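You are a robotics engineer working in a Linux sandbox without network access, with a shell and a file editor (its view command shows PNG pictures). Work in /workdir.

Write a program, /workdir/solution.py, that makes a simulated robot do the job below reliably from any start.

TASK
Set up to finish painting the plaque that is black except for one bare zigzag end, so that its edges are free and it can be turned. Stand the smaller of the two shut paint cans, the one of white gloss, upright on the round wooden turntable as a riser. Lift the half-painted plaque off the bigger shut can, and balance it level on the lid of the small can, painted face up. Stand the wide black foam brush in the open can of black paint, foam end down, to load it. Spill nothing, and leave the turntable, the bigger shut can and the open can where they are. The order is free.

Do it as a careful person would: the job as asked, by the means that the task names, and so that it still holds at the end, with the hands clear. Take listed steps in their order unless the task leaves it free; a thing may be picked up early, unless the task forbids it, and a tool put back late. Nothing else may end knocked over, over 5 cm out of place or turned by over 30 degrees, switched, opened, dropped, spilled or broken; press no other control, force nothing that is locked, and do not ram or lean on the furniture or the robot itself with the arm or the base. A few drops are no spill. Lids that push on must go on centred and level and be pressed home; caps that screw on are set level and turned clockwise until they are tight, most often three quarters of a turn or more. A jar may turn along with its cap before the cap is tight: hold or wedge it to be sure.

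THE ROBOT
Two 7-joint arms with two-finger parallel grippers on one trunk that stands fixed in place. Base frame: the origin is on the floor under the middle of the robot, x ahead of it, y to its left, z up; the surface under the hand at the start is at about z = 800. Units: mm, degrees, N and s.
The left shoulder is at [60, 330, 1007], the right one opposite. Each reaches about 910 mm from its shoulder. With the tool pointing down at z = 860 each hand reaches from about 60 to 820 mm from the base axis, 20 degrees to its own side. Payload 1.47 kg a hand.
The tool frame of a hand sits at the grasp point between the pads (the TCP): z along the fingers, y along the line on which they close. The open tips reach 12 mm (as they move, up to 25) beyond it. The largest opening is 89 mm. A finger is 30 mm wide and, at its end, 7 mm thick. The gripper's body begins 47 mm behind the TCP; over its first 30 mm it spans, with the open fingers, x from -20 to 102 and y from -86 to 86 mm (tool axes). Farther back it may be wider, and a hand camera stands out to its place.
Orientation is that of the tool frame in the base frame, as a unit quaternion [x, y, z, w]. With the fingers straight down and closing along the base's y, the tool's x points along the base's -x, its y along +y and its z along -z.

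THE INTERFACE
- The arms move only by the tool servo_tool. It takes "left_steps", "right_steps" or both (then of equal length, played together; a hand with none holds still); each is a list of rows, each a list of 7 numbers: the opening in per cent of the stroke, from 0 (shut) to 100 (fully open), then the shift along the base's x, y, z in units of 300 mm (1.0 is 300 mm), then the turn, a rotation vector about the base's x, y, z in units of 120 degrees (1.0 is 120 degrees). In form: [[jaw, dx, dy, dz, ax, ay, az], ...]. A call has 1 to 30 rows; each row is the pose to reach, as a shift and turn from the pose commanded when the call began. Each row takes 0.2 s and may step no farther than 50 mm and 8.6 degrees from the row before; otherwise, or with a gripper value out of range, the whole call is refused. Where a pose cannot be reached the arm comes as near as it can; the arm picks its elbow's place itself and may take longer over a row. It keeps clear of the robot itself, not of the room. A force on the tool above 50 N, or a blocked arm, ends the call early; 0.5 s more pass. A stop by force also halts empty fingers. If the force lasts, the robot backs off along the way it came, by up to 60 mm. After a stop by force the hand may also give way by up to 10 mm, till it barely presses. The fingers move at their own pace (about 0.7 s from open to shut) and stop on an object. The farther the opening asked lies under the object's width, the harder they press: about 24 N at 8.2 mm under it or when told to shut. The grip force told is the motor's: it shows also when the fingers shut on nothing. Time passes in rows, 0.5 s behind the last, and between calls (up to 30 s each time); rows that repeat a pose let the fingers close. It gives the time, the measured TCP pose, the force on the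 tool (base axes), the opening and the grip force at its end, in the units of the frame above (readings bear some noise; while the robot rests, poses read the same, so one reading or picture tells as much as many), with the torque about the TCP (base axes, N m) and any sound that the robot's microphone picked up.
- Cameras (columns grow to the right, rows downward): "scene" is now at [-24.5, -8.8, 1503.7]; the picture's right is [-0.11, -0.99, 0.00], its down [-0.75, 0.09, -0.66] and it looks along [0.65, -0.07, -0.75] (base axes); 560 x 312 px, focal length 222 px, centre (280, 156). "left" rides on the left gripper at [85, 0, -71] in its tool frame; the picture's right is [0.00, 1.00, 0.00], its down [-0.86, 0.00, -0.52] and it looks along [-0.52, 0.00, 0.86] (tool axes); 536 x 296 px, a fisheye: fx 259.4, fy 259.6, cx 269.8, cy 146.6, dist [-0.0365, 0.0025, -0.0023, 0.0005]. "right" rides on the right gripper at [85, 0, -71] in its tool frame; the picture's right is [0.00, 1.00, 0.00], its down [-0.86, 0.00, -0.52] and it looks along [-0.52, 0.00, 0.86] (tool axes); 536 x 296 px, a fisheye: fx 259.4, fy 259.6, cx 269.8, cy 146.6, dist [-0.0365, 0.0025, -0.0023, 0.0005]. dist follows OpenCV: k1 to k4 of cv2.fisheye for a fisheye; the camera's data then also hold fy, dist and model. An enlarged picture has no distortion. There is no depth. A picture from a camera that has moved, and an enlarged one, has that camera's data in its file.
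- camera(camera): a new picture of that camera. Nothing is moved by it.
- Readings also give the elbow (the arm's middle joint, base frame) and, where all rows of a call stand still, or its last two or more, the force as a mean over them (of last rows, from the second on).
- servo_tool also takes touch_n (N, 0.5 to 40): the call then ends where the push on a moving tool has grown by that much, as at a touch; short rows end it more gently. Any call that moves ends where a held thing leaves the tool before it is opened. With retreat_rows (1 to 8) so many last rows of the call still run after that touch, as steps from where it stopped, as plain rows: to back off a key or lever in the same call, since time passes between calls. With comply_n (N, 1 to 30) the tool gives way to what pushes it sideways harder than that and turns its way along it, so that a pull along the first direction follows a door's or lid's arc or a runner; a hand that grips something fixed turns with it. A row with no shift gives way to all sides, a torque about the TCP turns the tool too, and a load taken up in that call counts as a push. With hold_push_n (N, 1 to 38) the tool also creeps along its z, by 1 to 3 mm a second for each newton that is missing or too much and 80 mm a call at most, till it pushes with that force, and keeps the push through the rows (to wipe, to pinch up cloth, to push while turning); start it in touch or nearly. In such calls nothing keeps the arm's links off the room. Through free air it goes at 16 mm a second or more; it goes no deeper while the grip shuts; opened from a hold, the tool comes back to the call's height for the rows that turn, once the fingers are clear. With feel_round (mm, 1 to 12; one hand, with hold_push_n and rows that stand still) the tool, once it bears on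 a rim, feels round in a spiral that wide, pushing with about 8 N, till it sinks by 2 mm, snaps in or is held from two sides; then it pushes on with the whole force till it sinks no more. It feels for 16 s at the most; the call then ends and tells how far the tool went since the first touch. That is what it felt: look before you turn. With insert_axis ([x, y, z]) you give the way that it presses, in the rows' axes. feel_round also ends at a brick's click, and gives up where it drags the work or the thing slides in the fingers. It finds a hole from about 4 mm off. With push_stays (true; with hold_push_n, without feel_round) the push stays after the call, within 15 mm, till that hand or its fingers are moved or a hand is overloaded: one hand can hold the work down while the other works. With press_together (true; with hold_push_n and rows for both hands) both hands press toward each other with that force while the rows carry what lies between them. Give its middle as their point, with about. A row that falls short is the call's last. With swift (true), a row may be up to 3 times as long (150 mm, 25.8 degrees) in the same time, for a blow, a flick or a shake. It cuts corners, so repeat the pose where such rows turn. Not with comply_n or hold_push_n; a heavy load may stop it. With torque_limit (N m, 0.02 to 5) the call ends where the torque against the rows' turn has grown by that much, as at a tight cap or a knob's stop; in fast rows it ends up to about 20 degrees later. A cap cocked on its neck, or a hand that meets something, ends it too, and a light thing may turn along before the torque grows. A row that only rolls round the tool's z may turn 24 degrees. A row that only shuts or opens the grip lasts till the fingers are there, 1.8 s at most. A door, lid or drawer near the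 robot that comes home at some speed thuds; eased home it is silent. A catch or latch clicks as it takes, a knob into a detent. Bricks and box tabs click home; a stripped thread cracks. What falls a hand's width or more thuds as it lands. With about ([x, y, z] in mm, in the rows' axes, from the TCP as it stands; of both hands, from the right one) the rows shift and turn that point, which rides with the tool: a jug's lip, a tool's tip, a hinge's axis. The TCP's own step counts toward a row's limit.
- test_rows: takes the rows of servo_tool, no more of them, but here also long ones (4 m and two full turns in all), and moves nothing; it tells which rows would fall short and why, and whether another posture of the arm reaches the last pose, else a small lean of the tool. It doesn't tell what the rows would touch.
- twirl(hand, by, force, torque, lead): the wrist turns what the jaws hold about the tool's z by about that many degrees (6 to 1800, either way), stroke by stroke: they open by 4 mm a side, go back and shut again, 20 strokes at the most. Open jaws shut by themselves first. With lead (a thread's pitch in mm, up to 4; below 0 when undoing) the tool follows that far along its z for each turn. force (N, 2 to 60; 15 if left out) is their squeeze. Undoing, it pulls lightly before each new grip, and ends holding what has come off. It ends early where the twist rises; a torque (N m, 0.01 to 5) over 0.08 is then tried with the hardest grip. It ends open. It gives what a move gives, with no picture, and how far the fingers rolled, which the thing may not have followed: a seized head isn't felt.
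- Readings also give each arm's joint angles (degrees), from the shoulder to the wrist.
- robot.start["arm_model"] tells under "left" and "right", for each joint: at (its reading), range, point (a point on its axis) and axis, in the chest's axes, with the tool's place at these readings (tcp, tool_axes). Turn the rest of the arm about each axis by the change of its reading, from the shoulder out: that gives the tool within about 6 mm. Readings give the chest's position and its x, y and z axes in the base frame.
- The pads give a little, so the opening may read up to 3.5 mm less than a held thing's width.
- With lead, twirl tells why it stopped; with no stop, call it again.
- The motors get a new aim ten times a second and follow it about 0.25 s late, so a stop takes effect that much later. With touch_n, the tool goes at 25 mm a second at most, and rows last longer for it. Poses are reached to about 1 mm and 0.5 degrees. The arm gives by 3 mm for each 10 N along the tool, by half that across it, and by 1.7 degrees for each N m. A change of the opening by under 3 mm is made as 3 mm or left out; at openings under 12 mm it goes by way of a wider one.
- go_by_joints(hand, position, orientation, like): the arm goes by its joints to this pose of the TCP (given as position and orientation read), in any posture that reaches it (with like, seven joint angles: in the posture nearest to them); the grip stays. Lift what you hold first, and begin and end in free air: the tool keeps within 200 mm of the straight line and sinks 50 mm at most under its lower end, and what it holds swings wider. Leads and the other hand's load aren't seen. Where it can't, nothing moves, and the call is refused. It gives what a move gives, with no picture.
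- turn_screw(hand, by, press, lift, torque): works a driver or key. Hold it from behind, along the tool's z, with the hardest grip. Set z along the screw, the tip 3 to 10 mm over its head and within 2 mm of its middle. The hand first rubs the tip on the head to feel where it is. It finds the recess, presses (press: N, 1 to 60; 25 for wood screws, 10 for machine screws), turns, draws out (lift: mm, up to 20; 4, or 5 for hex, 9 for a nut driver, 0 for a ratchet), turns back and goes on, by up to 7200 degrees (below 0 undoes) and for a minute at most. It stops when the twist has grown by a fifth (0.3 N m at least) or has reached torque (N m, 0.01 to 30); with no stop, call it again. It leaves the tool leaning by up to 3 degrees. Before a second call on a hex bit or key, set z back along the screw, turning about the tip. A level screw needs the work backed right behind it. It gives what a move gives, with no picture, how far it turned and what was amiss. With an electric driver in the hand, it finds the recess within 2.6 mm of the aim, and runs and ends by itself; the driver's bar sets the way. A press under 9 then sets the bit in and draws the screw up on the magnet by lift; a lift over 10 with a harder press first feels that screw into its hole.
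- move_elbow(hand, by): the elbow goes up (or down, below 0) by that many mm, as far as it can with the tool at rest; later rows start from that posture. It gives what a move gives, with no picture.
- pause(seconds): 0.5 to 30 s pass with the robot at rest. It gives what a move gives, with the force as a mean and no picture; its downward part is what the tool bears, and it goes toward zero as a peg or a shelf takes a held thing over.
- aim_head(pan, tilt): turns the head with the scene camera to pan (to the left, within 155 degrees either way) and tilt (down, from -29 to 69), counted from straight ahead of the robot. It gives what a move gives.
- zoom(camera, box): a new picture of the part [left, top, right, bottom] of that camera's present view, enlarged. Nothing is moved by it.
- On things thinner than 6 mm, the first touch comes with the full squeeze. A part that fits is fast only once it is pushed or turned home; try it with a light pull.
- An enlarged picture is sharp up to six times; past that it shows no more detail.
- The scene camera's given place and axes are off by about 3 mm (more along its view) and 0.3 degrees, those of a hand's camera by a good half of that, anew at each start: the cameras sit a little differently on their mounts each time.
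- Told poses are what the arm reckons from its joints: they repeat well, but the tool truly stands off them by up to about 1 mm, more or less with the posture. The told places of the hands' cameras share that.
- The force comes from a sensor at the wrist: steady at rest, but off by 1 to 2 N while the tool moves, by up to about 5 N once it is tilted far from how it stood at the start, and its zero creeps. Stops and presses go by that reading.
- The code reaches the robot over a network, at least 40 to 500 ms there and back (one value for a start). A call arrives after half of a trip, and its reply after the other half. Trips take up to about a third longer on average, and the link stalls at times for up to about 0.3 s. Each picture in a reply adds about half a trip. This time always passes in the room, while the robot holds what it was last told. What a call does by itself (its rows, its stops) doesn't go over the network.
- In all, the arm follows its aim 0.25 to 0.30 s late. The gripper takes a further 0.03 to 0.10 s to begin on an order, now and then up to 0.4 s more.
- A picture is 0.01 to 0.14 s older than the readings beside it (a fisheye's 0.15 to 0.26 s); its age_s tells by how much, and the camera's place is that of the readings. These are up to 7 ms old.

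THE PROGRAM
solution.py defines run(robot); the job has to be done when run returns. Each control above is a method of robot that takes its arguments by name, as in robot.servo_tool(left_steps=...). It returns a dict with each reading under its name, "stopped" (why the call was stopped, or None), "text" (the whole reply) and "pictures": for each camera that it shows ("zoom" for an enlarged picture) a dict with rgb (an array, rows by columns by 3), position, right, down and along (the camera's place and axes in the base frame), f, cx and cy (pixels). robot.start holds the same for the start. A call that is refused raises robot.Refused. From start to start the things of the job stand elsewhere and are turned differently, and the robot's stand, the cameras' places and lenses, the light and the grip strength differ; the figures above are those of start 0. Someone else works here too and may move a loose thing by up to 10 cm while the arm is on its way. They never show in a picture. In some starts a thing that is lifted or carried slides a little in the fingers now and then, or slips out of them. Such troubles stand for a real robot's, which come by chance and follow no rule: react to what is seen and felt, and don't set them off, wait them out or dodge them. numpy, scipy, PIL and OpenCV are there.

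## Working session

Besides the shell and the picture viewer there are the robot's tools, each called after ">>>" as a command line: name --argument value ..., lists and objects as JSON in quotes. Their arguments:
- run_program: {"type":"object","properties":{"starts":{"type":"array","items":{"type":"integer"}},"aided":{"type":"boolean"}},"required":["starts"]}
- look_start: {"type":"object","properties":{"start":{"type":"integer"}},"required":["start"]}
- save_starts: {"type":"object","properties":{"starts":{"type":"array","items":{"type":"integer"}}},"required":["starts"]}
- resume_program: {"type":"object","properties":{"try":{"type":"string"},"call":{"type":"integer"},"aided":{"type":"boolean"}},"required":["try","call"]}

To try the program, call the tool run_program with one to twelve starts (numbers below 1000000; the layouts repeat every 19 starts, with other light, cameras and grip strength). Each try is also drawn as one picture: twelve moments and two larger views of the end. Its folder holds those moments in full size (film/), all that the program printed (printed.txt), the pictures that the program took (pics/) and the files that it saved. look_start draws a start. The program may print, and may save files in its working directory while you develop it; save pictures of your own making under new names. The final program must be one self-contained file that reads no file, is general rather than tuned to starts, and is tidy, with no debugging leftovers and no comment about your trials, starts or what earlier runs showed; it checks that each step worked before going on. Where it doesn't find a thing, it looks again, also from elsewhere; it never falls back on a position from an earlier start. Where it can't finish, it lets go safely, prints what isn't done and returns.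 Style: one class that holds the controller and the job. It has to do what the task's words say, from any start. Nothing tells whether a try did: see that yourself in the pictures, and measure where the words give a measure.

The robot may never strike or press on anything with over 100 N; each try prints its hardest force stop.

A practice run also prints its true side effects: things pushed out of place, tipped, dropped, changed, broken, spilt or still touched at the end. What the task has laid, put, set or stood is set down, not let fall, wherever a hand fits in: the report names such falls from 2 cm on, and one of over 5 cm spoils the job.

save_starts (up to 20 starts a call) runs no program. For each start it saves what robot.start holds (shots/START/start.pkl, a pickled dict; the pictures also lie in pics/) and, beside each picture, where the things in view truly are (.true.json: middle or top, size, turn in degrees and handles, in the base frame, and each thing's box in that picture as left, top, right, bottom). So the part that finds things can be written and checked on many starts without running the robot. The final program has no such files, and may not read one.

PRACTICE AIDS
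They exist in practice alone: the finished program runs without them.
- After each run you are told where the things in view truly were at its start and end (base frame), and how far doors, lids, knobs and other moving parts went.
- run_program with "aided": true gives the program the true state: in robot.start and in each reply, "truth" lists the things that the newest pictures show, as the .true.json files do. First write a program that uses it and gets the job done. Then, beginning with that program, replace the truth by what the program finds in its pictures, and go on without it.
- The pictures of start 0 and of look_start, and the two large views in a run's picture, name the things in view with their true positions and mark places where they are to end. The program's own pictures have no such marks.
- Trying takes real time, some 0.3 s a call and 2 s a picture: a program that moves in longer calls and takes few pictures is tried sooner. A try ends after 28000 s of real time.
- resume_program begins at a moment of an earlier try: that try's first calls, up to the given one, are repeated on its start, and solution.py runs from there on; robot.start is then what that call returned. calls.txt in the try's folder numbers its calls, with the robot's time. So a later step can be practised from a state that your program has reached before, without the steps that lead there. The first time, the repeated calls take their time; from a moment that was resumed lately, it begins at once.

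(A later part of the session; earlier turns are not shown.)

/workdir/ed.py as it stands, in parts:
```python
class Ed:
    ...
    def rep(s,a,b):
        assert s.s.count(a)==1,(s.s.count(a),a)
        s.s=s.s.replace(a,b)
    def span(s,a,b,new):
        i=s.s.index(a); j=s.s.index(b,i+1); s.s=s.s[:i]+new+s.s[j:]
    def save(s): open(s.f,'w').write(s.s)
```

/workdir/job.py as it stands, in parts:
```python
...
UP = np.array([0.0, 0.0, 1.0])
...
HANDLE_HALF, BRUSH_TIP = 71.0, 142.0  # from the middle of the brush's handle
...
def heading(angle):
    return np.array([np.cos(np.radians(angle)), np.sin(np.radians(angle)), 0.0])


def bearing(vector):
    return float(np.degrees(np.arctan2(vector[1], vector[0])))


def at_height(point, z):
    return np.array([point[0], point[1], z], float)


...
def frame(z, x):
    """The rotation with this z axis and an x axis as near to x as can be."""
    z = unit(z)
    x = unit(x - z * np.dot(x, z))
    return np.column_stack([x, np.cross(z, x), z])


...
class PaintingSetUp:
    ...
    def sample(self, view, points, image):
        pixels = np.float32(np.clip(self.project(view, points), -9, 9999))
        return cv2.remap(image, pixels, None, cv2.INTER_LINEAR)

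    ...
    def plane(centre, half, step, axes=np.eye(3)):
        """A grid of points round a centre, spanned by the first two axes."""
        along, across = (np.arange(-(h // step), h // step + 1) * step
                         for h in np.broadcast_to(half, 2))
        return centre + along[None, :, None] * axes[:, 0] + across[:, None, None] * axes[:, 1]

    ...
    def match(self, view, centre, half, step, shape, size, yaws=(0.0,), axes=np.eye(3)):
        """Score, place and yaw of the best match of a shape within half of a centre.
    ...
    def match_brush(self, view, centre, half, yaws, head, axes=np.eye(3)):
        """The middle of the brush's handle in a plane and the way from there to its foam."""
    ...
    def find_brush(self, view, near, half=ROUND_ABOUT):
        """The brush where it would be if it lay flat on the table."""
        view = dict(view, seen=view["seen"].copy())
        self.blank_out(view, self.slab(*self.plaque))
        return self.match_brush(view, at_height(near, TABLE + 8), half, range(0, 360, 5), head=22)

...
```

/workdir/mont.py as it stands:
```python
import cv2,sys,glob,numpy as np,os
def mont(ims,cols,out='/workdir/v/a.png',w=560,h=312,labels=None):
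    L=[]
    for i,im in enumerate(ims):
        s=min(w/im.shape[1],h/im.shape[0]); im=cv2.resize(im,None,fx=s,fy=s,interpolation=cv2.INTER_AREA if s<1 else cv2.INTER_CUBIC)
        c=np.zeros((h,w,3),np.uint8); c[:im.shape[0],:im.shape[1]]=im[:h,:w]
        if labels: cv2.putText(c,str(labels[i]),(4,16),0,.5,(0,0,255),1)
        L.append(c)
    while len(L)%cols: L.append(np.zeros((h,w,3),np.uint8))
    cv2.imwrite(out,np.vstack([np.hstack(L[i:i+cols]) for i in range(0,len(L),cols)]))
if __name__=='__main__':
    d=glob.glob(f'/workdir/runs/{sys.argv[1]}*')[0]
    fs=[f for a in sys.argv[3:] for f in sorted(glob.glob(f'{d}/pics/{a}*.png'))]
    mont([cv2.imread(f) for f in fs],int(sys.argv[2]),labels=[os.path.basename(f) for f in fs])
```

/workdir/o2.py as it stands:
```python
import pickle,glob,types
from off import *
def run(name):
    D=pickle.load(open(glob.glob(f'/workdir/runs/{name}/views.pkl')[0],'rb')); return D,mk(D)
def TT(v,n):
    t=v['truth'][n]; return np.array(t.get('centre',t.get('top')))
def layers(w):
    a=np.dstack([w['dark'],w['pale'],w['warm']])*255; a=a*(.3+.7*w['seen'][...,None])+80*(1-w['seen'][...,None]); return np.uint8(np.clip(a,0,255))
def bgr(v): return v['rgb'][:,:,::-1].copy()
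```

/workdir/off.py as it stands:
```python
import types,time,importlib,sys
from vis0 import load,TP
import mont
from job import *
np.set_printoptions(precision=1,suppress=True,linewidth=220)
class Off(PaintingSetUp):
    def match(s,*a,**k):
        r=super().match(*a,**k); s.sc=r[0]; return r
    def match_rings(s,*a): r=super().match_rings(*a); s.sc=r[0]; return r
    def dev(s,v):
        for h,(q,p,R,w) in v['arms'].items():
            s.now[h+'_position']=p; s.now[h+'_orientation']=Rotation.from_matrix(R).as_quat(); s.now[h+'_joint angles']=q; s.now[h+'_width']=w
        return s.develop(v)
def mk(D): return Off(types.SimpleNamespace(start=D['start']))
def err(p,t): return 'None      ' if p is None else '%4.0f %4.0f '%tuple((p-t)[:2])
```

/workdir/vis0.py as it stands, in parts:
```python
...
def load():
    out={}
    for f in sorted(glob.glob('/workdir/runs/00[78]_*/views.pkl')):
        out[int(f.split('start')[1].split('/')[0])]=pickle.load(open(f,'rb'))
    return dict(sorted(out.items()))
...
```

```bash
cd /workdir && sed -n 520,702p job.py
```

```text
                    ("warm", True, (abs(u + 150) < 20) & (v < 0)),
                    ("plain", False, (abs(u) < 160) & (abs(v + 6) < 6)),
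                    ("dark", False, (abs(u) < 160) & (abs(v - 6) < 6)),
                    ("plain", False, (abs(abs(u) - 165) < 12) & (v < 0)),
                    ("plain", True, (abs(abs(u) - 189) < 12) & (v < 0))]

        side_face = PLAQUE_HALF[2] / 2
        _, centre, yaw = self.match(view, near, half, 5, shape, 215, yaws)
        eye = view["position"] - centre
        side_face = PLAQUE_HALF[2] * abs(eye @ heading(yaw + 90)) / eye[2]
        score, centre, yaw = self.match(view, centre, 20, 1.5, shape, 215, yaw + np.arange(-4, 5))
        return (centre, yaw) if score > least else None

    def match_rings(self, view, near, half, inner, outer):
        """Score and middle of the best set of edges that run in level rings of these radii."""
        step = 1.0 if np.max(half) < 150 else 1.5
        grid = self.plane(near, np.add(half, outer + 6), step)
        seen = cv2.erode(self.sample(view, grid, view["seen"]), np.ones((7, 7)))
        grey = cv2.GaussianBlur(self.sample(view, grid, view["grey"]), (0, 0), 0.8)
        slope = (np.gradient(grey, axis=1) + 1j * np.gradient(grey, axis=0)) / step
        edges = seen * slope ** 2 / (abs(slope) ** 2 + 0.015 ** 2)
        offsets = self.plane(0 * UP, outer + 6, step) @ [1, 1j, 0]
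        ring = (abs(offsets) > inner) & (abs(offsets) < outer)
        kernel = ring * np.exp(2j * np.angle(offsets)) / ring.sum()
        score = sum(cv2.filter2D(np.float32(part(edges)), -1, np.float32(part(kernel)))
                    for part in (np.real, np.imag))
        return float(score.max()), self.peak(grid, score)

    def find_lid(self, view, near, half=ROUND_ABOUT):
        """The middle of the small can's lid, at the height of near."""
        score, centre = self.match_rings(view, near, half, 24, SMALL_RADIUS + 1)
        return centre if score > 0.46 else None

    def find_clutter(self, view, near):
        """Points on the brush pot, with room for what leans in it, and on the rinsing tub."""
        clouds, mouth = [np.empty((0, 3))], (self.paint, BIG_RADIUS)
        for radius, rim, least, room in ((40, 105, 0.45, (70, 215)), (50, 95, 0.3, (53, 95))):
            self.blank_out(view, np.array([mouth[0] + (mouth[1] + 4) * heading(angle) - drop * UP
                                           for angle in range(0, 360, 20) for drop in (0, 20)]))
            score, centre = self.match_rings(view, at_height(near, TABLE + rim), 250,
                                             radius - 6, radius + 3)
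            if score > least:
                mouth = (centre, radius)
                clouds.append(self.cylinder(centre, room[0], TABLE + room[1]))
        return np.vstack(clouds)

    def find_mouth(self, view):
        """The open can's mouth in a close view, where the paint may glare: by its rim."""
        score, centre = self.match_rings(view, self.paint, 130, 42, BIG_RADIUS + 1.5)
        return centre if score > 0.4 else None

    def match_brush(self, view, centre, half, yaws, head, axes=np.eye(3)):
        """The middle of the brush's handle in a plane and the way from there to its foam."""
        def shape(u, v):
            v, end = abs(v), u + HANDLE_HALF
            return [("pale", True, (abs(u) < HANDLE_HALF) & (v < 4.5)),
                    ("pale", False, (abs(u) < HANDLE_HALF) & (abs(v - 11) < 4.5)),
                    ("dark", True, (abs(u - HANDLE_HALF - 35) < 20) & (v < head)),
                    ("pale", True, (abs(abs(u) - HANDLE_HALF + 15) < 15) & (v < 4.5)),
                    ("pale", False, (abs(end + 12) < 12) & (v < 4.5))]

        _, centre, yaw = self.match(view, centre, half, 3, shape, 132, yaws, axes)
        score, centre, yaw = self.match(view, centre, 12, 1, shape, 132,
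                                        yaw + np.arange(-4, 4.1, 0.5), axes)
        return (centre, axes @ heading(yaw)) if score > 0.25 else None

    def find_brush(self, view, near, half=ROUND_ABOUT):
        """The brush where it would be if it lay flat on the table."""
        view = dict(view, seen=view["seen"].copy())
        self.blank_out(view, self.slab(*self.plaque))
        return self.match_brush(view, at_height(near, TABLE + 8), half, range(0, 360, 5), head=22)

    def seek(self, finder, hand, near, spots=5):
        """Take one look after another until the finder finds its thing, else give None."""
        finds = (finder(view, spot) for view, spot in self.looks(hand, near, spots))
        return next((found for found in finds if found is not None), None)

    def survey(self):
        """Find the plaque and the things that stay where they are."""
        ahead = np.array([600.0, 0, TABLE])
        self.turntable = self.seek(self.find_turntable, "right", ahead - [0, 200, 0])
        self.paint = self.seek(self.find_paint, "left", ahead + [150, 200, 0])
        self.plaque = self.seek(
            lambda view, spot: self.find_plaque(view, at_height(spot, PLAQUE_FROM)),
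            "left", ahead - [200, 0, 0])
        for name, found in (("turntable", self.turntable), ("open can", self.paint),
                            ("plaque", self.plaque)):
            if found is None:
                raise RuntimeError(f"the {name} is not to be seen")
        self.big_can = self.plaque[0]
        self.park()
        left = ahead + [0, 450, 0]
        self.clutter = self.find_clutter(self.look_head(left, 520), left)
        self.brush = self.seek(self.find_brush, "left", ahead + [0, 130, 0], spots=2)

    # ---------------------------------------------------------------- the small can

    def can_grasp(self, lid):
        """The gap left and the tool's axes for the roomiest grasp of the can from above."""
        obstacles = self.obstacles(self.plaque)

        def rate(yaw):
            spheres = self.hand_spheres(lid - CAN_GRIP * UP, frame(-UP, heading(yaw)), WIDE)
            return min(25, self.clearance(obstacles, spheres, 130 * UP))

        yaw = max(range(-180, 61, 15), key=lambda yaw: rate(yaw) - abs(yaw + 90) / 30)
        return rate(yaw), frame(-UP, heading(yaw))

    def hover_over_can(self, view, spot):
        """Find the can in a view, hold the hand over it, and give its lid as seen from there."""
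        lid = self.find_lid(view, self.turntable + SMALL_HEIGHT * UP, 80)
        if lid is None:
            lid = self.find_lid(view, at_height(spot, TABLE + SMALL_HEIGHT))
        for _ in range(TRIES):
            if lid is None or self.posture("right", lid + 125 * UP, self.can_grasp(lid)[1]) is None:
                return None
            self.jaw["right"] = WIDE
            self.approach("right", lid + 125 * UP, self.can_grasp(lid)[1])
            before, lid = lid, self.find_lid(self.look_hand("right"), lid, 120)
            if lid is not None and apart(lid, before) < 15:
                self.small_can = lid
                return lid
        return None

    def carry_can(self, lid):
        gap, axes = self.can_grasp(lid)
        if gap < 3:
            raise RuntimeError("there is no room for the hand round the small can")
        grasp = lid - CAN_GRIP * UP
        self.move({"right": (lid + 35 * UP, axes)})
        self.move({"right": (grasp, axes)}, step=8, touch_n=6)
        self.take(["right"], 2 * SMALL_RADIUS - 1)

        goal = self.turntable + (SMALL_HEIGHT - CAN_GRIP) * UP
        obstacles = self.obstacles(self.plaque)
        for z in goal[2] + np.array([35, 70, 105]):
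            start = at_height(grasp, z)
            spheres = np.vstack([self.hand_spheres(start, axes, WIDE),
                                 [*start - 5 * UP, SMALL_RADIUS + 8]])
            if self.clearance(obstacles, spheres, at_height(goal, z) - start) > min(gap, 15) - 3:
                break
        self.move({"right": (start, axes)}, step=25)
        self.move({"right": (at_height(goal, z), axes)})
        self.move({"right": (goal + 25 * UP, axes)}, step=25)
        if not self.servo({"right": (goal - 12 * UP, axes)}, step=3, touch_n=3.5):
            raise RuntimeError("the can did not come down on the turntable")
        self.release(["right"])
        self.withdraw(["right"])

    def stand_can(self):
        """Stand the small can on the turntable, drawing the plaque aside if that covers it."""
        view = self.look_down("right", self.turntable, 380)
        centre = view and self.find_turntable(view, self.turntable, 60)
        if centre is not None:
            self.turntable = centre
        near = self.small_can if self.small_can is not None else self.big_can - [0, 350, 0]
        lid = self.seek(self.hover_over_can, "right", near, spots=2)
        if lid is not None and self.can_grasp(lid)[0] > 8:
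            return self.carry_can(lid)

        self.park(["right"])
        self.take_plaque(["left"])
        home, held = self.plaque, self.taken["left"]
        aside = -PLAQUE_DRAW * held[1][:, 2]
        try:
            self.plaque = (home[0] + aside, home[1])
            self.move({"left": (held[0] + aside + 1.5 * UP, held[1])}, step=15)
            lid = self.seek(self.hover_over_can, "right", near)
            if lid is None:
                raise RuntimeError("the small can is not to be seen")
            self.carry_can(lid)
        finally:
            self.let_go(["right"])
            self.park(["right"])
            self.servo({"left": held}, step=15)
            self.plaque = home
            self.let_go(["left"])

    def can_stands(self):
        """Whether the head sees the can's lid level over the middle of the turntable."""
        view = self.look_head(self.turntable + 30 * UP, 300)
        centre = self.find_turntable(view, self.turntable, 60)
        lid = self.find_lid(view, self.turntable + SMALL_HEIGHT * UP, 80)
```

```bash
cd /workdir && cat > t8.py <<'E'
from o2 import *
import mont,sys
ims=[]
for name in ('015_start24','015_start35'):
    D,b=run(name)
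    vs=[v for v in D['V'] if 'measure_brush' in v['by']][:2]
    for v in vs: ims.append(bgr(v)); ims.append(layers(b.dev(v)))
mont.mont(ims,4,w=480,h=265)
E
python t8.py; head -30 runs/015_start35/log.txt
```

```text
[9 t=13.7] turntable [11. -6.  0.] 0.59
[12 t=16.1] paint [ 9. -1.] 0.75
[15 t=18.4] plaque (array([ 5., -1., -0.]), 90.0) 0.45
[19 t=23.2] rings brush pot [6. 1.] 0.61
[19 t=23.2] rings rinsing tub [8. 0.] 0.39
[22 t=25.5] brush along 3 across -4 z 0 yaw -1.0 slope 0.0 0.87
[24 t=29.4] grasp merit 20 reach 162 z [   0.    0. -100.]
[24 t=29.4] grasp merit 20 reach 162 z [   0.    0. -100.]
[24 t=29.4] == load_brush
[26 t=30.8] paint [ 9. -2.] 0.76
[30 t=36.6] rings black enamel can [-1.  1.] 0.69
[34 t=41.3] brush along 2 across -4 z 0 yaw -1.0 slope 0.0 0.86
[38 t=49.1] brush along -1 across 0 z 0 yaw 0.0 slope 0.0 0.89
[41 t=52.5] brush None 0.17
[41 t=52.5] measured None
[44 t=56.0] brush along 1 across -0 z -0 yaw -1.0 slope 0.0 0.64
[47 t=60.6] brush along -1 across 1 z 0 yaw 0.0 slope 0.0 0.9
[50 t=64.0] brush None 0.16
[50 t=64.0] measured None
[54 t=69.9] brush along 2 across -4 z 0 yaw -1.0 slope 0.0 0.87
[58 t=76.2] brush along -1 across 1 z 0 yaw 0.0 slope 0.0 0.9
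[61 t=79.6] brush None 0.17
[61 t=79.6] measured None
[64 t=83.1] brush along 1 across -2 z 0 yaw -1.5 slope 0.0 0.59
[68 t=90.8] brush along -1 across 1 z 0 yaw 0.0 slope 0.0 0.9
[71 t=94.9] brush None 0.16
[71 t=94.9] measured None
[75 t=101.5] brush along 1 across -4 z 0 yaw -0.5 slope 0.0 0.84
[79 t=109.2] brush along -2 across 0 z 0 yaw 0.0 slope 0.0 0.9
[82 t=112.6] brush None 0.17
```

View /workdir/v/a.png

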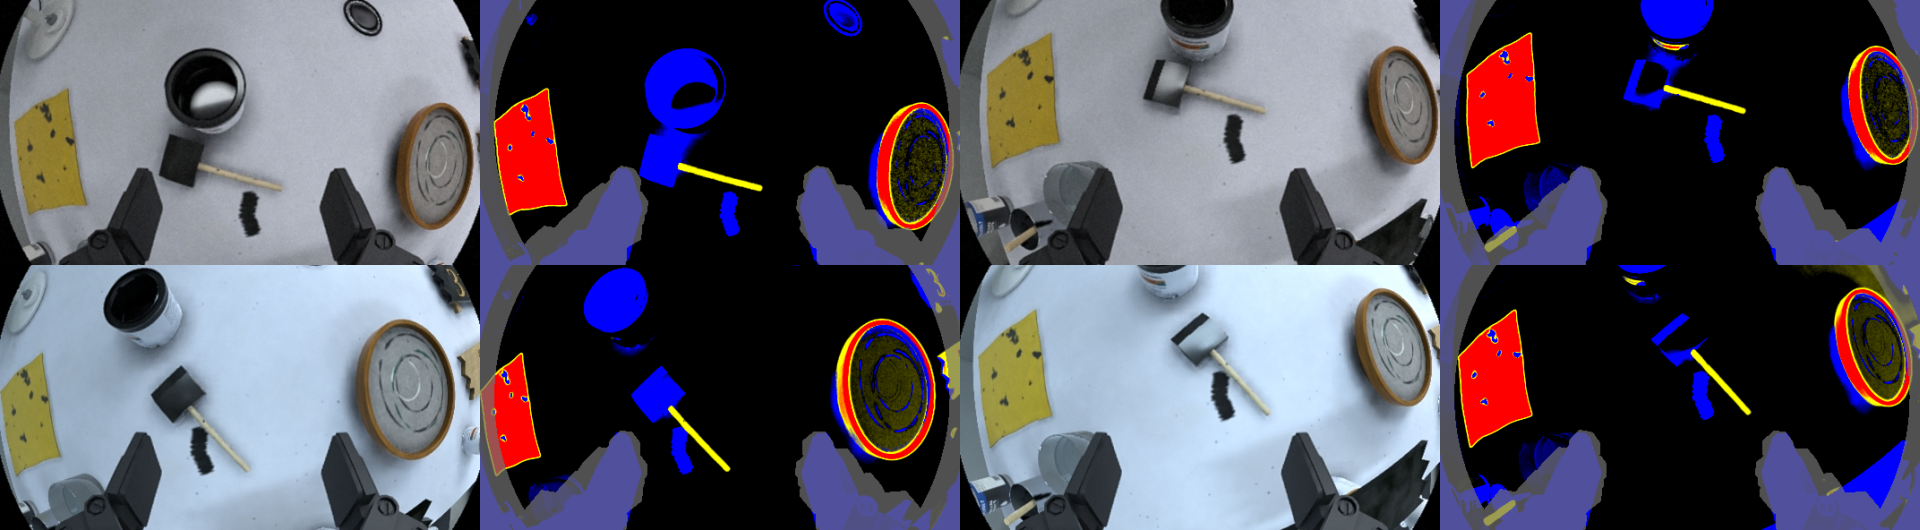

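```bash
cd /workdir && cat ed.py && cat off.py && cat runs/015_start23/log.txt && cat runs/015_start37/log.txt | head -50
```

```text
class Ed:
    def __init__(s,f='job.py'): s.f=f; s.s=open(f).read()
    def rep(s,a,b):
        assert s.s.count(a)==1,(s.s.count(a),a)
        s.s=s.s.replace(a,b)
    def span(s,a,b,new):
        i=s.s.index(a); j=s.s.index(b,i+1); s.s=s.s[:i]+new+s.s[j:]
    def save(s): open(s.f,'w').write(s.s)
import types,time,importlib,sys
from vis0 import load,TP
import mont
from job import *
np.set_printoptions(precision=1,suppress=True,linewidth=220)
class Off(PaintingSetUp):
    def match(s,*a,**k):
        r=super().match(*a,**k); s.sc=r[0]; return r
    def match_rings(s,*a): r=super().match_rings(*a); s.sc=r[0]; return r
    def dev(s,v):
        for h,(q,p,R,w) in v['arms'].items():
            s.now[h+'_position']=p; s.now[h+'_orientation']=Rotation.from_matrix(R).as_quat(); s.now[h+'_joint angles']=q; s.now[h+'_width']=w
        return s.develop(v)
def mk(D): return Off(types.SimpleNamespace(start=D['start']))
def err(p,t): return 'None      ' if p is None else '%4.0f %4.0f '%tuple((p-t)[:2])
[9 t=15.7] turntable [ 3. -1.  0.] 0.65
[12 t=19.0] paint [-2. -2.] 0.73
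[15 t=22.2] plaque (array([ 0., -2.,  0.]), 90.0) 0.43
[19 t=28.1] rings brush pot [-3. -3.] 0.58
[19 t=28.1] rings rinsing tub [-3. -4.] 0.38
[22 t=31.3] brush along 8 across 0 z 0 yaw -2.0 slope 0.0 0.4
[24 t=35.9] grasp merit 20 reach 162 z [   0.    0. -100.]
[24 t=35.9] grasp merit 20 reach 162 z [   0.    0. -100.]
[24 t=35.9] == load_brush
[26 t=37.5] paint [-3. -3.] 0.73
[30 t=43.1] rings black enamel can [0. 0.] 0.69
[34 t=49.9] brush along -1 across -2 z -0 yaw -1.0 slope 0.0 0.52
[38 t=58.1] brush along 1 across -1 z 0 yaw 0.5 slope 0.0 0.92
[41 t=62.7] brush along -12 across -0 z -0 yaw 0.0 slope 0.0 0.37
[41 t=62.7] measured along -12 across -0 z -0 yaw 0.0 slope 0.0
[41 t=62.7] grasp merit 18 reach 152 z [   0.    0. -100.]
[41 t=62.7] dip (6, 24, array([ -6.,  18.,  -0., 118.,   0., -34.,  -0.]))
[45 t=71.6] brush along -1 across -0 z -0 yaw 0.0 slope 0.0 0.96
[47 t=78.9] stopped servo_tool stopped in row 16 (left hand): the force on the tool changed by as muc [495. 328. 824.] [ 286. -652. 1134.]
[50 t=83.3] stopped servo_tool stopped in row 3 (left hand): the held thing left the tool; the comman [495. 328. 887.] [ 286. -652. 1134.]
[50 t=83.3] servo_tool moved brush [538.0, 335.0, 808.0] [535. 334. 808.] 10.0 2
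[60 t=100.1] paint [-3. -3.] 0.74
[60 t=100.1] stands False 0.09805973
[62 t=101.9] paint [-3. -3.] 0.73
[66 t=108.1] rings black enamel can [-0.  0.] 0.68
[70 t=114.0] brush along 203 across 342 z -0 yaw -159.5 slope 0.0 0.44
[74 t=120.9] brush None 0.05
[74 t=120.9] measured None
[79 t=129.3] brush along 0 across -3 z 0 yaw -1.0 slope 0.0 0.78
[84 t=138.6] brush along 1 across -0 z 0 yaw 0.5 slope 0.0 0.9
[87 t=143.1] brush along -11 across -0 z -0 yaw 0.0 slope 0.0 0.38
[87 t=143.1] measured along -11 across -0 z -0 yaw 0.0 slope 0.0
[87 t=143.1] grasp merit 18 reach 142 z [   0.    0. -100.]
[87 t=143.1] dip (6, 24, array([ -6.,  18.,  -0., 119.,   0., -35.,  -0.]))
[91 t=151.7] brush along -1 across -0 z -0 yaw 0.0 slope 0.0 0.97
[93 t=158.8] stopped servo_tool stopped in row 15 (left hand): the force on the tool changed by as muc [504. 328. 824.] [ 286. -652. 1134.]
[96 t=163.4] dip (6, 24, array([ -6.,  18.,  -0., 119.,   0., -35.,  -0.]))
[106 t=179.4] paint [ 2. -3.] 0.62
[106 t=179.4] brush along -3 across -1 z -0 yaw -0.7 slope -81.2 0.52
[106 t=179.4] in hand pitch 3.3 reach 152 centre est [-31.   0.  22.] true [-32.   1.  18.]
[106 t=179.4] dip (6, 27, array([ -6.,  16.,  -0., 118.,   0., -28.,  -0.]))
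[108 t=182.1] paint [ 1. -3.] 0.63
[108 t=182.1] brush along -3 across -1 z -2 yaw 0.3 slope -78.0 0.54
[108 t=182.1] in hand pitch 3.2 reach 152 centre est [-31.  -0.  22.] true [-31.   1.  18.]
[111 t=194.2] servo_tool moved brush [752.0, 397.0, 915.0] [762. 398. 905.] -174.0 53
[122 t=214.0] paint [-3. -3.] 0.65
[122 t=214.0] stands True 1.0
[122 t=214.0] == stand_can
[126 t=219.9] turntable [ 3. -2.  0.] 0.59
[130 t=226.4] lid None 0.42
[130 t=226.4] lid None 0.41
[134 t=233.7] lid None 0.38
[134 t=233.7] lid [ 0. -1.  0.] 0.65
[134 t=233.7] can grasp 25 -90
[134 t=233.7] can grasp 25 -90
[138 t=241.8] lid [-1. -2. -0.] 0.73
[138 t=241.8] can grasp 25 -90
[138 t=241.8] can grasp 25 -90
[142 t=250.9] stopped servo_tool stopped in row 4 (right hand): the held thing left the tool; the comma [ 287.  652. 1134.] [ 258. -472.  937.]
[151 t=264.8] turntable [ 2. -1.  0.] 0.64
[151 t=264.8] lid None 0.39
[155 t=270.8] turntable [ 4. -2.  0.] 0.57
[159 t=277.5] lid None 0.15
[159 t=277.5] lid None 0.36
[163 t=284.7] lid None 0.3
[163 t=284.7] lid [ 2. -0. -0.] 0.68
[163 t=284.7] can grasp 25 -90
[163 t=284.7] can grasp 25 -90
[168 t=293.9] lid [-1. -2. -0.] 0.73
[168 t=293.9] can grasp 25 -90
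[168 t=293.9] can grasp 25 -90
[173 t=304.8] stopped servo_tool stopped in row 4 (right hand): the held thing left the tool; the comma [ 286.  652. 1134.] [ 354. -390.  938.]
[173 t=304.8] servo_tool moved can [257.0, -470.0, 928.0] [ 344. -432.  836.] 111.0 0
[182 t=317.5] turntable [ 2. -1.  0.] 0.64
[182 t=317.5] lid None 0.4
[186 t=323.4] turntable [ 4. -2.  0.] 0.57
[190 t=329.2] lid None 0.16
[190 t=329.2] lid [-0.  2. -0.] 0.7
[190 t=329.2] can grasp 25 -90
[190 t=329.2] can grasp 25 -90
[193 t=333.2] lid [-1. -2. -0.] 0.74
[193 t=333.2] can grasp 25 -90
[193 t=333.2] can grasp 25 -90
[197 t=342.7] stopped servo_tool stopped in row 4 (right hand): the held thing left the tool; the comma [ 286.  652. 1134.] [ 343. -434.  938.]
[197 t=342.7] servo_tool moved can [343.0, -432.0, 836.0] [ 330. -431.  836.] 112.0 0
[206 t=355.2] turntable [ 2. -1.  0.] 0.64
[206 t=355.2] lid None 0.39
[210 t=361.9] turntable [ 3. -2.  0.] 0.59
[214 t=368.4] lid None 0.41
[214 t=368.4] lid [-1.  2.  0.] 0.71
[214 t=368.4] can grasp 25 -90
[214 t=368.4] can grasp 25 -90
[217 t=373.2] lid [-1. -3.  0.] 0.74
[217 t=373.2] can grasp 25 -90
[217 t=373.2] can grasp 25 -90
[222 t=385.8] servo_tool slid can [-1. -1. 12.] [-3.  0. 18.] 1
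[224 t=389.4] stopped servo_tool stopped in row 9 (right hand): the force on the tool changed by as muc [ 286.  652. 1134.] [ 588. -191.  911.]
[234 t=404.6] turntable [ 3. -1.  0.] 0.67
[234 t=404.6] lid [-2.  0.  0.] 0.74
[234 t=404.6] == balance_plaque
[236 t=406.9] plaque (array([-0., -1., -0.]), 90.0) 0.47
[244 t=422.0] plaque (array([-0.,  0., -0.]), 90.0) 0.46
[250 t=436.5] plaque (array([-1., -6., -0.]), 89.0) 0.21
[253 t=442.4] stopped servo_tool stopped in row 8 (right hand): the force on the tool changed by as muc [588. -20. 941.] [ 588. -343.  941.]
[266 t=465.1] plaque (array([-1., -3., -1.]), 89.0) 0.33
[268 t=467.4] plaque (array([-1., -3., -1.]), 89.0) 0.33
[270 t=470.2] paint [-3. -3.] 0.65
[270 t=470.2] stands True 1.0
[8 t=12.7] turntable [ 5. -8.  0.] 0.68
[11 t=15.0] paint [ 2. -7.] 0.69
[14 t=17.2] plaque (array([ 1., -4., -0.]), 90.0) 0.47
[18 t=21.8] rings brush pot [ 3. -5.] 0.61
[18 t=21.8] rings rinsing tub [ 4. -6.] 0.41
[21 t=24.1] brush along 6 across -3 z 0 yaw 1.5 slope 0.0 0.87
[23 t=27.7] grasp merit 20 reach 162 z [   0.    0. -100.]
[23 t=27.7] grasp merit 20 reach 162 z [   0.    0. -100.]
[23 t=27.7] == load_brush
[25 t=29.0] paint [ 2. -7.] 0.73
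[29 t=33.2] rings black enamel can [ 1. -0.] 0.72
[33 t=37.8] brush along 6 across -2 z 0 yaw 1.5 slope 0.0 0.86
[37 t=44.0] brush None 0.23
[37 t=44.0] measured None
[40 t=47.6] brush None 0.21
[40 t=47.6] measured None
[44 t=54.6] brush along 6 across -3 z 0 yaw 1.5 slope 0.0 0.89
[48 t=62.1] brush None 0.25
[48 t=62.1] measured None
[51 t=65.9] brush along 7 across 4 z -0 yaw -4.0 slope 0.0 0.33
[54 t=72.0] brush None 0.25
[54 t=72.0] measured None
[58 t=78.4] brush along 6 across -3 z 0 yaw 1.5 slope 0.0 0.84
[62 t=85.0] brush None 0.23
[62 t=85.0] measured None
[65 t=88.2] brush None 0.12
[65 t=88.2] measured None
[69 t=95.5] brush along 5 across -3 z 0 yaw 1.5 slope 0.0 0.9
[73 t=102.2] brush None 0.23
[73 t=102.2] measured None
[76 t=106.5] brush None 0.24
[76 t=106.5] measured None
[80 t=114.4] brush along 8 across -1 z 0 yaw 1.5 slope 0.0 0.85
[84 t=120.9] brush None 0.25
[84 t=120.9] measured None
[89 t=128.2] brush along -4 across -2 z -0 yaw 1.0 slope 0.0 0.38
[94 t=136.2] brush None 0.2
[94 t=136.2] measured None
[99 t=143.2] paint [ 2. -7.] 0.74
[99 t=143.2] stands False 0.03011571
[101 t=144.4] paint [ 2. -7.] 0.73
[105 t=149.3] rings black enamel can [ 1. -0.] 0.72
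[109 t=154.6] brush along 6 across -2 z 0 yaw 1.5 slope 0.0 0.86
[113 t=160.9] brush None 0.24
[113 t=160.9] measured None
[116 t=164.2] brush None 0.2
[116 t=164.2] measured None
[120 t=170.8] brush along 6 across -3 z 0 yaw 1.5 slope 0.0 0.9
[124 t=177.9] brush None 0.24
[124 t=177.9] measured None
```

```bash
cd /workdir && ls runs/015_start23 && sed -n 136,146p runs/015_start23/calls.txt | cut -c1-600; grep -h "slid\|left the tool" runs/*/log.txt | cut -c1-170 | head -60; grep -l "slid\|left the tool" runs/*/log.txt
```

```text
calls.txt
film
film.png
log.txt
pics
printed.txt
solution.py
views.pkl
136 240.3 s go_by_joints
137 241.8 s servo_tool
138 242.1 s camera
139 243.9 s servo_tool
140 247.3 s servo_tool
141 249.2 s servo_tool
142 250.9 s servo_tool
143 252.9 s go_by_joints
144 254.5 s servo_tool
145 256.4 s servo_tool
146 258.3 s servo_tool
[44 t=77.7] stopped servo_tool stopped in row 4 (right hand): the held thing left the tool; the comma [ 286.  652. 1134.] [ 261. -455.  937.]
[160 t=291.2] servo_tool slid brush [-42.  -1.  18.] [-44.  -0.  14.] 84
[59 t=88.4] servo_tool slid brush [-42.   1.  37.] [-20.  -0.  68.] 75
[59 t=91.6] servo_tool slid brush [-46.   1.  16.] [-33.   0.  55.] 74
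[51 t=72.9] servo_tool slid brush [-50.  -0.  32.] [-50.   0.  36.] 2
[50 t=83.3] stopped servo_tool stopped in row 3 (left hand): the held thing left the tool; the comman [495. 328. 887.] [ 286. -652. 1134.]
[142 t=250.9] stopped servo_tool stopped in row 4 (right hand): the held thing left the tool; the comma [ 287.  652. 1134.] [ 258. -472.  937.]
[173 t=304.8] stopped servo_tool stopped in row 4 (right hand): the held thing left the tool; the comma [ 286.  652. 1134.] [ 354. -390.  938.]
[197 t=342.7] stopped servo_tool stopped in row 4 (right hand): the held thing left the tool; the comma [ 286.  652. 1134.] [ 343. -434.  938.]
[222 t=385.8] servo_tool slid can [-1. -1. 12.] [-3.  0. 18.] 1
runs/013_start14/log.txt
runs/013_start8/log.txt
runs/014_start8/log.txt
runs/015_start20/log.txt
runs/015_start23/log.txt
```

```bash
cd /workdir && cat runs/015_start20/log.txt | sed -n 1,45p; cat runs/015_start23/printed.txt; python - <<'E'
import pickle,glob
for f in sorted(glob.glob('runs/01[45]*/views.pkl')):
    D=pickle.load(open(f,'rb')); s=D['start']
    print(f, [k for k in s.keys()] if '23' in f else '')
E
```

```text
[9 t=14.4] turntable [ 7. -3.  0.] 0.59
[12 t=17.1] paint [0. 1.] 0.77
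[15 t=19.7] plaque (array([ 1.,  1., -0.]), 90.0) 0.43
[19 t=24.7] rings brush pot [-1.  0.] 0.56
[19 t=24.7] rings rinsing tub [-0. -0.] 0.39
[22 t=27.4] brush along -1 across -1 z 0 yaw -1.5 slope 0.0 0.86
[24 t=31.2] grasp merit 16 reach 172 z [-17.  12. -98.]
[24 t=31.2] grasp merit 16 reach 172 z [-17.  12. -98.]
[24 t=31.2] == load_brush
[26 t=32.7] paint [-0.  0.] 0.76
[30 t=38.9] rings black enamel can [-0. -0.] 0.63
[34 t=44.8] brush along -1 across -1 z 0 yaw -1.5 slope 0.0 0.85
[38 t=51.4] brush along -2 across 0 z 0 yaw 0.5 slope 0.0 0.91
[41 t=55.2] brush along -2 across -0 z -0 yaw 0.0 slope 0.0 0.92
[41 t=55.2] measured along -2 across -0 z -0 yaw 0.0 slope 0.0
[41 t=55.2] grasp merit 15 reach 172 z [-17.  12. -98.]
[41 t=55.2] dip (2, 36, array([-2., 34., -0., 79., -0.,  1., -0.]))
[45 t=61.6] brush along -1 across 1 z 5 yaw 0.0 slope 12.0 0.72
[47 t=67.7] stopped servo_tool stopped in row 14 (left hand): the force on the tool changed by as muc [537. 268. 827.] [ 286. -652. 1134.]
[50 t=71.6] dip (2, 36, array([-2., 34., -0., 79., -0.,  1., -0.]))
[51 t=72.9] servo_tool slid brush [-50.  -0.  32.] [-50.   0.  36.] 2
[60 t=85.9] paint [6. 4.] 0.61
[60 t=85.9] brush along -4 across -0 z 5 yaw -0.0 slope -80.8 0.62
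[60 t=85.9] in hand pitch 16.6 reach 172 centre est [-49.   0.  35.] true [-50.   0.  36.]
[60 t=85.9] dip (2, 41, array([-2., 34., -0., 75., -0.,  9., -0.]))
[62 t=88.1] paint [5. 4.] 0.61
[62 t=88.1] brush along -4 across -1 z 4 yaw -0.0 slope -76.0 0.61
[62 t=88.1] in hand pitch 16.4 reach 172 centre est [-49.   0.  34.] true [-49.   1.  35.]
[65 t=99.6] servo_tool moved brush [873.0, 359.0, 913.0] [879. 359. 905.] -178.0 53
[75 t=115.3] paint [0. 0.] 0.67
[75 t=115.3] stands True 1.0
[75 t=115.3] == stand_can
[79 t=119.8] turntable [ 5. -0.  0.] 0.6
[83 t=126.0] lid None 0.43
[83 t=126.0] lid None 0.4
[87 t=132.6] lid None 0.32
[87 t=132.6] lid [-0. -2. -0.] 0.59
[87 t=132.6] can grasp 25 -90
[87 t=132.6] can grasp 25 -90
[91 t=140.6] lid [ 2. -3. -0.] 0.77
[91 t=140.6] can grasp 25 -90
[91 t=140.6] can grasp 25 -90
[98 t=155.9] stopped servo_tool stopped in row 11 (right hand): the force on the tool changed by as mu [ 286.  652. 1134.] [ 590. -289.  904.]
[99 t=157.4] servo_tool moved can [590.0, -285.0, 893.0] [ 587. -286.  893.] -52.0 0
[107 t=168.1] turntable [ 6. -3.  0.] 0.6
[50] stopped servo_tool stopped in row 3 (left hand): the held thing left the tool; the comman [495. 328. 887.] [ 286. -652. 1134.]
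load_brush: it slipped out of the fingers
[142] stopped servo_tool stopped in row 4 (right hand): the held thing left the tool; the comma [ 287.  652. 1134.] [ 258. -472.  937.]
stand_can: it slipped out of the fingers
[173] stopped servo_tool stopped in row 4 (right hand): the held thing left the tool; the comma [ 286.  652. 1134.] [ 354. -390.  938.]
[173] servo_tool moved can [257.0, -470.0, 928.0] [ 344. -432.  836.] 111.0 0
stand_can: it slipped out of the fingers
[197] stopped servo_tool stopped in row 4 (right hand): the held thing left the tool; the comma [ 286.  652. 1134.] [ 343. -434.  938.]
stand_can: it slipped out of the fingers
[222] servo_tool slid can [-1. -1. 12.] [-3.  0. 18.] 1
runs/014_start0/views.pkl 
runs/014_start14/views.pkl 
runs/014_start17/views.pkl 
runs/014_start8/views.pkl 
runs/014_start9/views.pkl 
runs/015_start20/views.pkl 
runs/015_start21/views.pkl 
runs/015_start23/views.pkl ['stopped', 'text', 't', 'left_position', 'left_orientation', 'left_force', 'left_wrist_torque', 'left_width', 'left_grasp_force', 'left_joint angles', 'left_elbow', 'right_position', 'right_orientation', 'right_force', 'right_wrist_torque', 'right_width', 'right_grasp_force', 'right_joint angles', 'right_elbow', 'chest position', 'chest axes', 'head pan, tilt', 'truth', 'pictures', 'arm_model']
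runs/015_start24/views.pkl 
runs/015_start25/views.pkl 
runs/015_start26/views.pkl 
runs/015_start29/views.pkl 
runs/015_start31/views.pkl 
runs/015_start32/views.pkl 
runs/015_start35/views.pkl 
runs/015_start37/views.pkl 
runs/015_start53/views.pkl 
```

View /workdir/runs/015_start23/film.png

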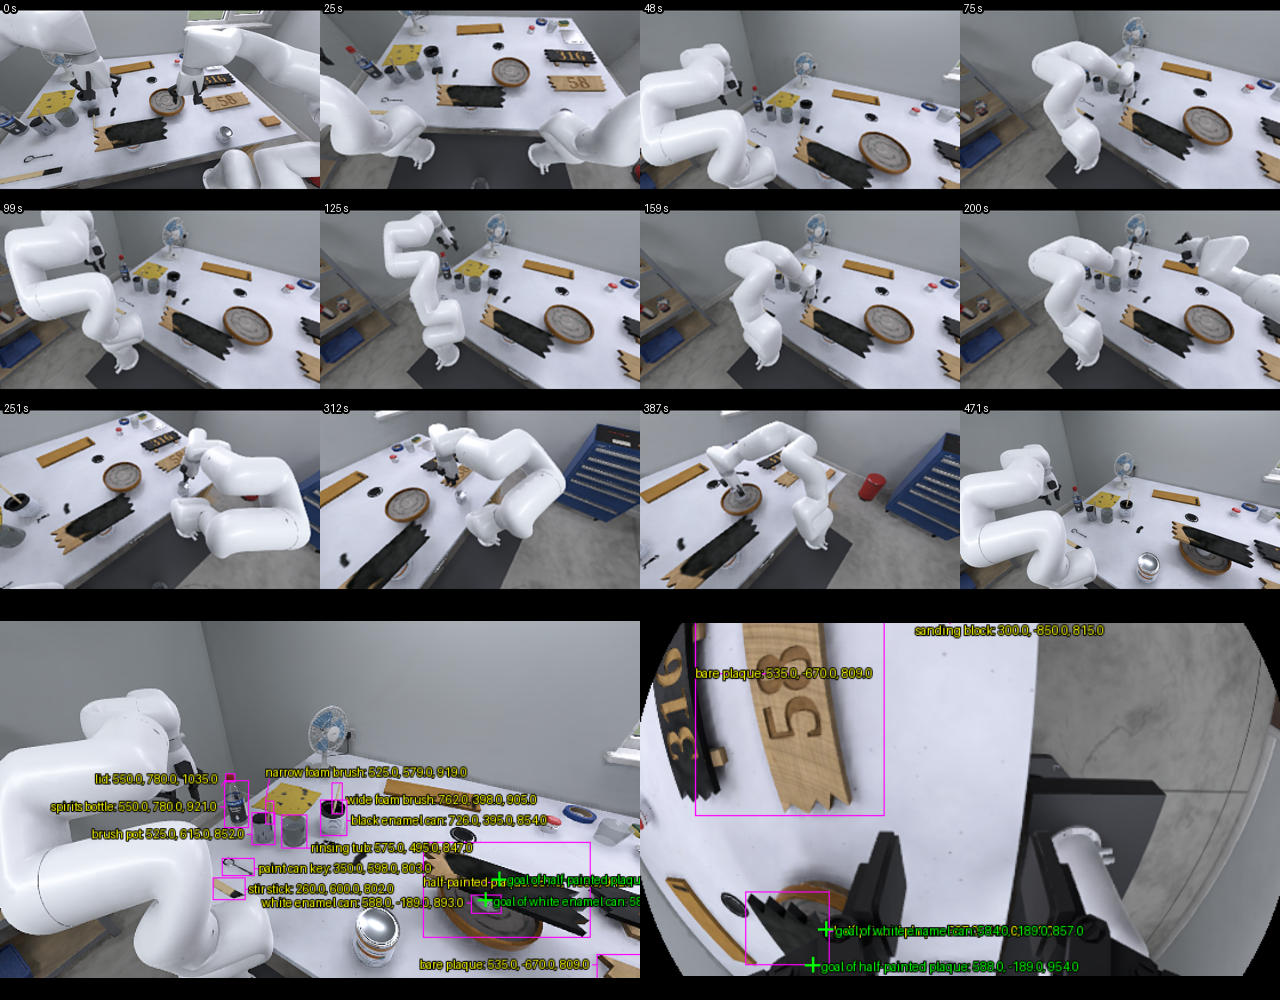

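```bash
cd /workdir && cp job.py job_015.py && python - <<'E'
from ed import Ed
e=Ed()
e.span('    def match_brush(','    def find_brush(','''    def match_brush(self, view, centre, half, yaws, foam=0, axes=np.eye(3)):
        """The middle of the brush's handle in a plane and the way from there to its foam.

        foam is how far to either side the foam must look black. With none, the handle
        alone is matched, for the foam may glare.
        """
        def shape(u, v):
            head = ("dark", True, (abs(u - HANDLE_HALF - 35) < 20) & (abs(v) < foam))
            u, v = abs(u) - HANDLE_HALF, abs(v)
            handle = [("pale", True, (u < 0) & (v < 4.5)),
                      ("pale", False, (u < 0) & (abs(v - 11) < 4.5)),
                      ("pale", True, (abs(u + 12) < 12) & (v < 4.5)),
                      ("pale", False, (abs(u - 10) < 10) & (v < 4.5))]
            return handle + [head] if foam else handle

        _, centre, yaw = self.match(view, centre, half, 3, shape, 132, yaws, axes)
        score, centre, yaw = self.match(view, centre, 12, 1, shape, 132,
                                        yaw + np.arange(-4, 4.1, 0.5), axes)
        return (centre, axes @ heading(yaw)) if score > (0.25 if foam else 0.4) else None

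''')
e.rep('range(0, 360, 5), head=22)','range(0, 360, 5), foam=22)')
e.save()
E
cat > t9.py <<'E'
from o2 import *
import sys
from multiprocessing import Pool
def berr(v,r):
    t=v['truth']['wide foam brush']
    if r is None: return 'None'
    h=heading(t['yaw']); e=r[0]+21*r[1]-t['centre']; return '%3.0f %3.0f %4.1f'%(e@h,e@np.cross(UP,h),(bearing(r[1])-t['yaw']+180)%360-180)
def one(f):
    name=f.split('/')[1]; D,b=run(name); out=[name]
    b.plaque=None
    k=0
    for v in D['V']:
        if 'wide foam brush' not in v['truth']: continue
        t=v['truth']['wide foam brush']; c=at_height(t['centre'],808)-21*heading(t['yaw'])
        if 'measure_brush' in v['by'] and k<4:
            k+=1
            w=b.dev(v); r=b.match_brush(w,c+[7,-5,0],130,t['yaw']+2+np.arange(-30,31,5)); out.append('M '+berr(v,r)+' %.2f'%b.sc)
        elif v['by'][-2:]==['survey','seek'] or ('survey' in v['by'] and v['n']>20):
            w=b.dev(v); b.plaque=(TT(v,'half-painted plaque'),v['truth']['half-painted plaque']['yaw'])
            r=b.find_brush(w,np.array([600,130,800.])); out.append('S '+berr(v,r)+' %.2f'%b.sc)
    return ' | '.join(out)
with Pool(8) as p:
    for l in p.map(one,sorted(glob.glob('runs/01[345]*/views.pkl'))): print(l)
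E
time python t9.py
```

```text
013_start11 | M   5   2  0.5 0.79 | M   5  -0  0.0 0.77
013_start14 | M   3   1  0.0 0.78 | M   3  -1 -0.5 0.79
013_start17 | M   4  -1  0.5 0.81 | M   4  -1  0.0 0.81
013_start8 | M   2   1  2.0 0.78 | M   2  -5 -2.0 0.81 | M  -2  -3  0.0 0.89 | M  -2  -2 -0.5 0.90
013_start9 | M   3   2  1.0 0.79 | M   3   0  0.0 0.79
014_start0 | M  -1   3  0.0 0.41 | M  -0   2  0.0 0.42
014_start14 | M   3   0  0.0 0.79 | M   4  -1 -0.5 0.80 | M   3   0  0.5 0.78 | M   3  -1  0.0 0.79
014_start17 | M   4  -1  0.5 0.80 | M   5  -1  0.0 0.81
014_start8 | M   0   0  2.0 0.80 | M   3  -5 -2.0 0.81
014_start9 | M   3   2  0.5 0.78 | M   2   0  0.0 0.79
015_start20 | M   2   0  0.5 0.82 | M   2  -0  0.0 0.83
015_start21 | M   4  -1  0.5 0.81 | M   4  -1  0.0 0.79
015_start23 | M   4  -1  0.5 0.81 | M   3  -0  0.0 0.79 | M None 0.12 | M   5   0  1.0 0.81
015_start24 | M   5   1  0.5 0.81 | M   4   0  0.0 0.80 | M   4   1  0.5 0.81 | M   4   0  0.0 0.81
015_start25 | M   3  -3  0.0 0.80 | M   3  -3 -0.5 0.81
015_start26 | M   4   2  0.0 0.80 | M   4   2 -0.5 0.80
015_start29 | M   6  -2  0.5 0.81 | M   5  -2 -0.5 0.81
015_start31 | M   5   1  0.0 0.79 | M   5   0 -0.5 0.78
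015_start32 | M   4  -4  1.0 0.80 | M   4  -5  0.0 0.82
015_start35 | M   3   1  0.0 0.78 | M   3  -0 -0.5 0.80 | M   3   1  0.0 0.79 | M   3  -0 -0.5 0.78
015_start37 | M   3   1  1.0 0.81 | M   5   1  1.0 0.83 | M   5   1  1.0 0.82 | M   4   1  1.0 0.83
015_start53 | M   3  -3  0.5 0.84 | M   2  -2  0.0 0.83
real	0m21.555s
user	0m35.410s
sys	0m5.798s
```

```bash
cd /workdir && cat > t8.py <<'E'
from o2 import *
import mont,sys
ims=[]
for name in ('014_start0','015_start29'):
    D,b=run(name)
    vs=[v for v in D['V'] if 'measure_brush' in v['by']][:2]
    print([ (v['n'],v['by']) for v in D['V'][:8]])
    for v in vs[:1]:
        w=b.dev(v); t=v['truth']['wide foam brush']; c=at_height(t['centre'],808)
        g=b.plane(c,(150,50),0.5,frame(UP,heading(t['yaw'])))
        ims.append(b.sample(w,g,bgr(v))); ims.append(b.sample(w,g,layers(w)))
        pal=b.sample(w,g,w['pale'])[96:105].mean(0); u=np.arange(-300,301)*.5; print(u[pal>.5*pal.max()][[0,-1]],pal.max())
        print(b.sample(w,g,v['rgb'])[100,::40])
mont.mont(ims,2,w=600,h=200)
E
python t8.py
```

```text
[(9, ['seek', '<genexpr>', '<genexpr>', 'looks', 'look_head']), (12, ['seek', '<genexpr>', '<genexpr>', 'looks', 'look_head']), (15, ['seek', '<genexpr>', '<genexpr>', 'looks', 'look_head']), (19, ['<module>', 'run', 'work', 'survey', 'look_head']), (22, ['seek', '<genexpr>', '<genexpr>', 'looks', 'look_head']), (26, ['work', 'attempt', 'attempt', 'load_brush', 'look_head']), (30, ['attempt', 'attempt', 'load_brush', 'look_down', 'look_hand']), (34, ['seek', '<genexpr>', '<genexpr>', 'looks', 'look_head'])]
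[-92.   55.5] 0.9898122
[[202 203 215]
 [163 165 172]
 [ 89  90  96]
 [152 140 117]
 [167 166 169]
 [187 187 183]
 [161 146 118]
 [152 138 113]
 [159 144 119]
 [ 71  65  59]
 [110  99  79]
 [ 55  55  55]
 [ 50  50  51]
 [ 25  24  26]
 [186 184 193]
 [177 175 182]]
[(9, ['seek', '<genexpr>', '<genexpr>', 'looks', 'look_head']), (12, ['seek', '<genexpr>', '<genexpr>', 'looks', 'look_head']), (15, ['seek', '<genexpr>', '<genexpr>', 'looks', 'look_head']), (19, ['<module>', 'run', 'work', 'survey', 'look_head']), (22, ['seek', '<genexpr>', '<genexpr>', 'looks', 'look_head']), (26, ['work', 'attempt', 'attempt', 'load_brush', 'look_head']), (30, ['attempt', 'attempt', 'load_brush', 'look_down', 'look_hand']), (34, ['seek', '<genexpr>', '<genexpr>', 'looks', 'look_head'])]
[-90.  58.] 1.0
[[144 147 150]
 [150 148 155]
 [157 160 165]
 [147 141 127]
 [150 138 111]
 [157 145 120]
 [155 143 118]
 [141 133 109]
 [142 132 109]
 [148 137 112]
 [127 117  93]
 [ 23  24  23]
 [ 23  25  24]
 [ 21  23  23]
 [118 120 126]
 [135 138 142]]
```

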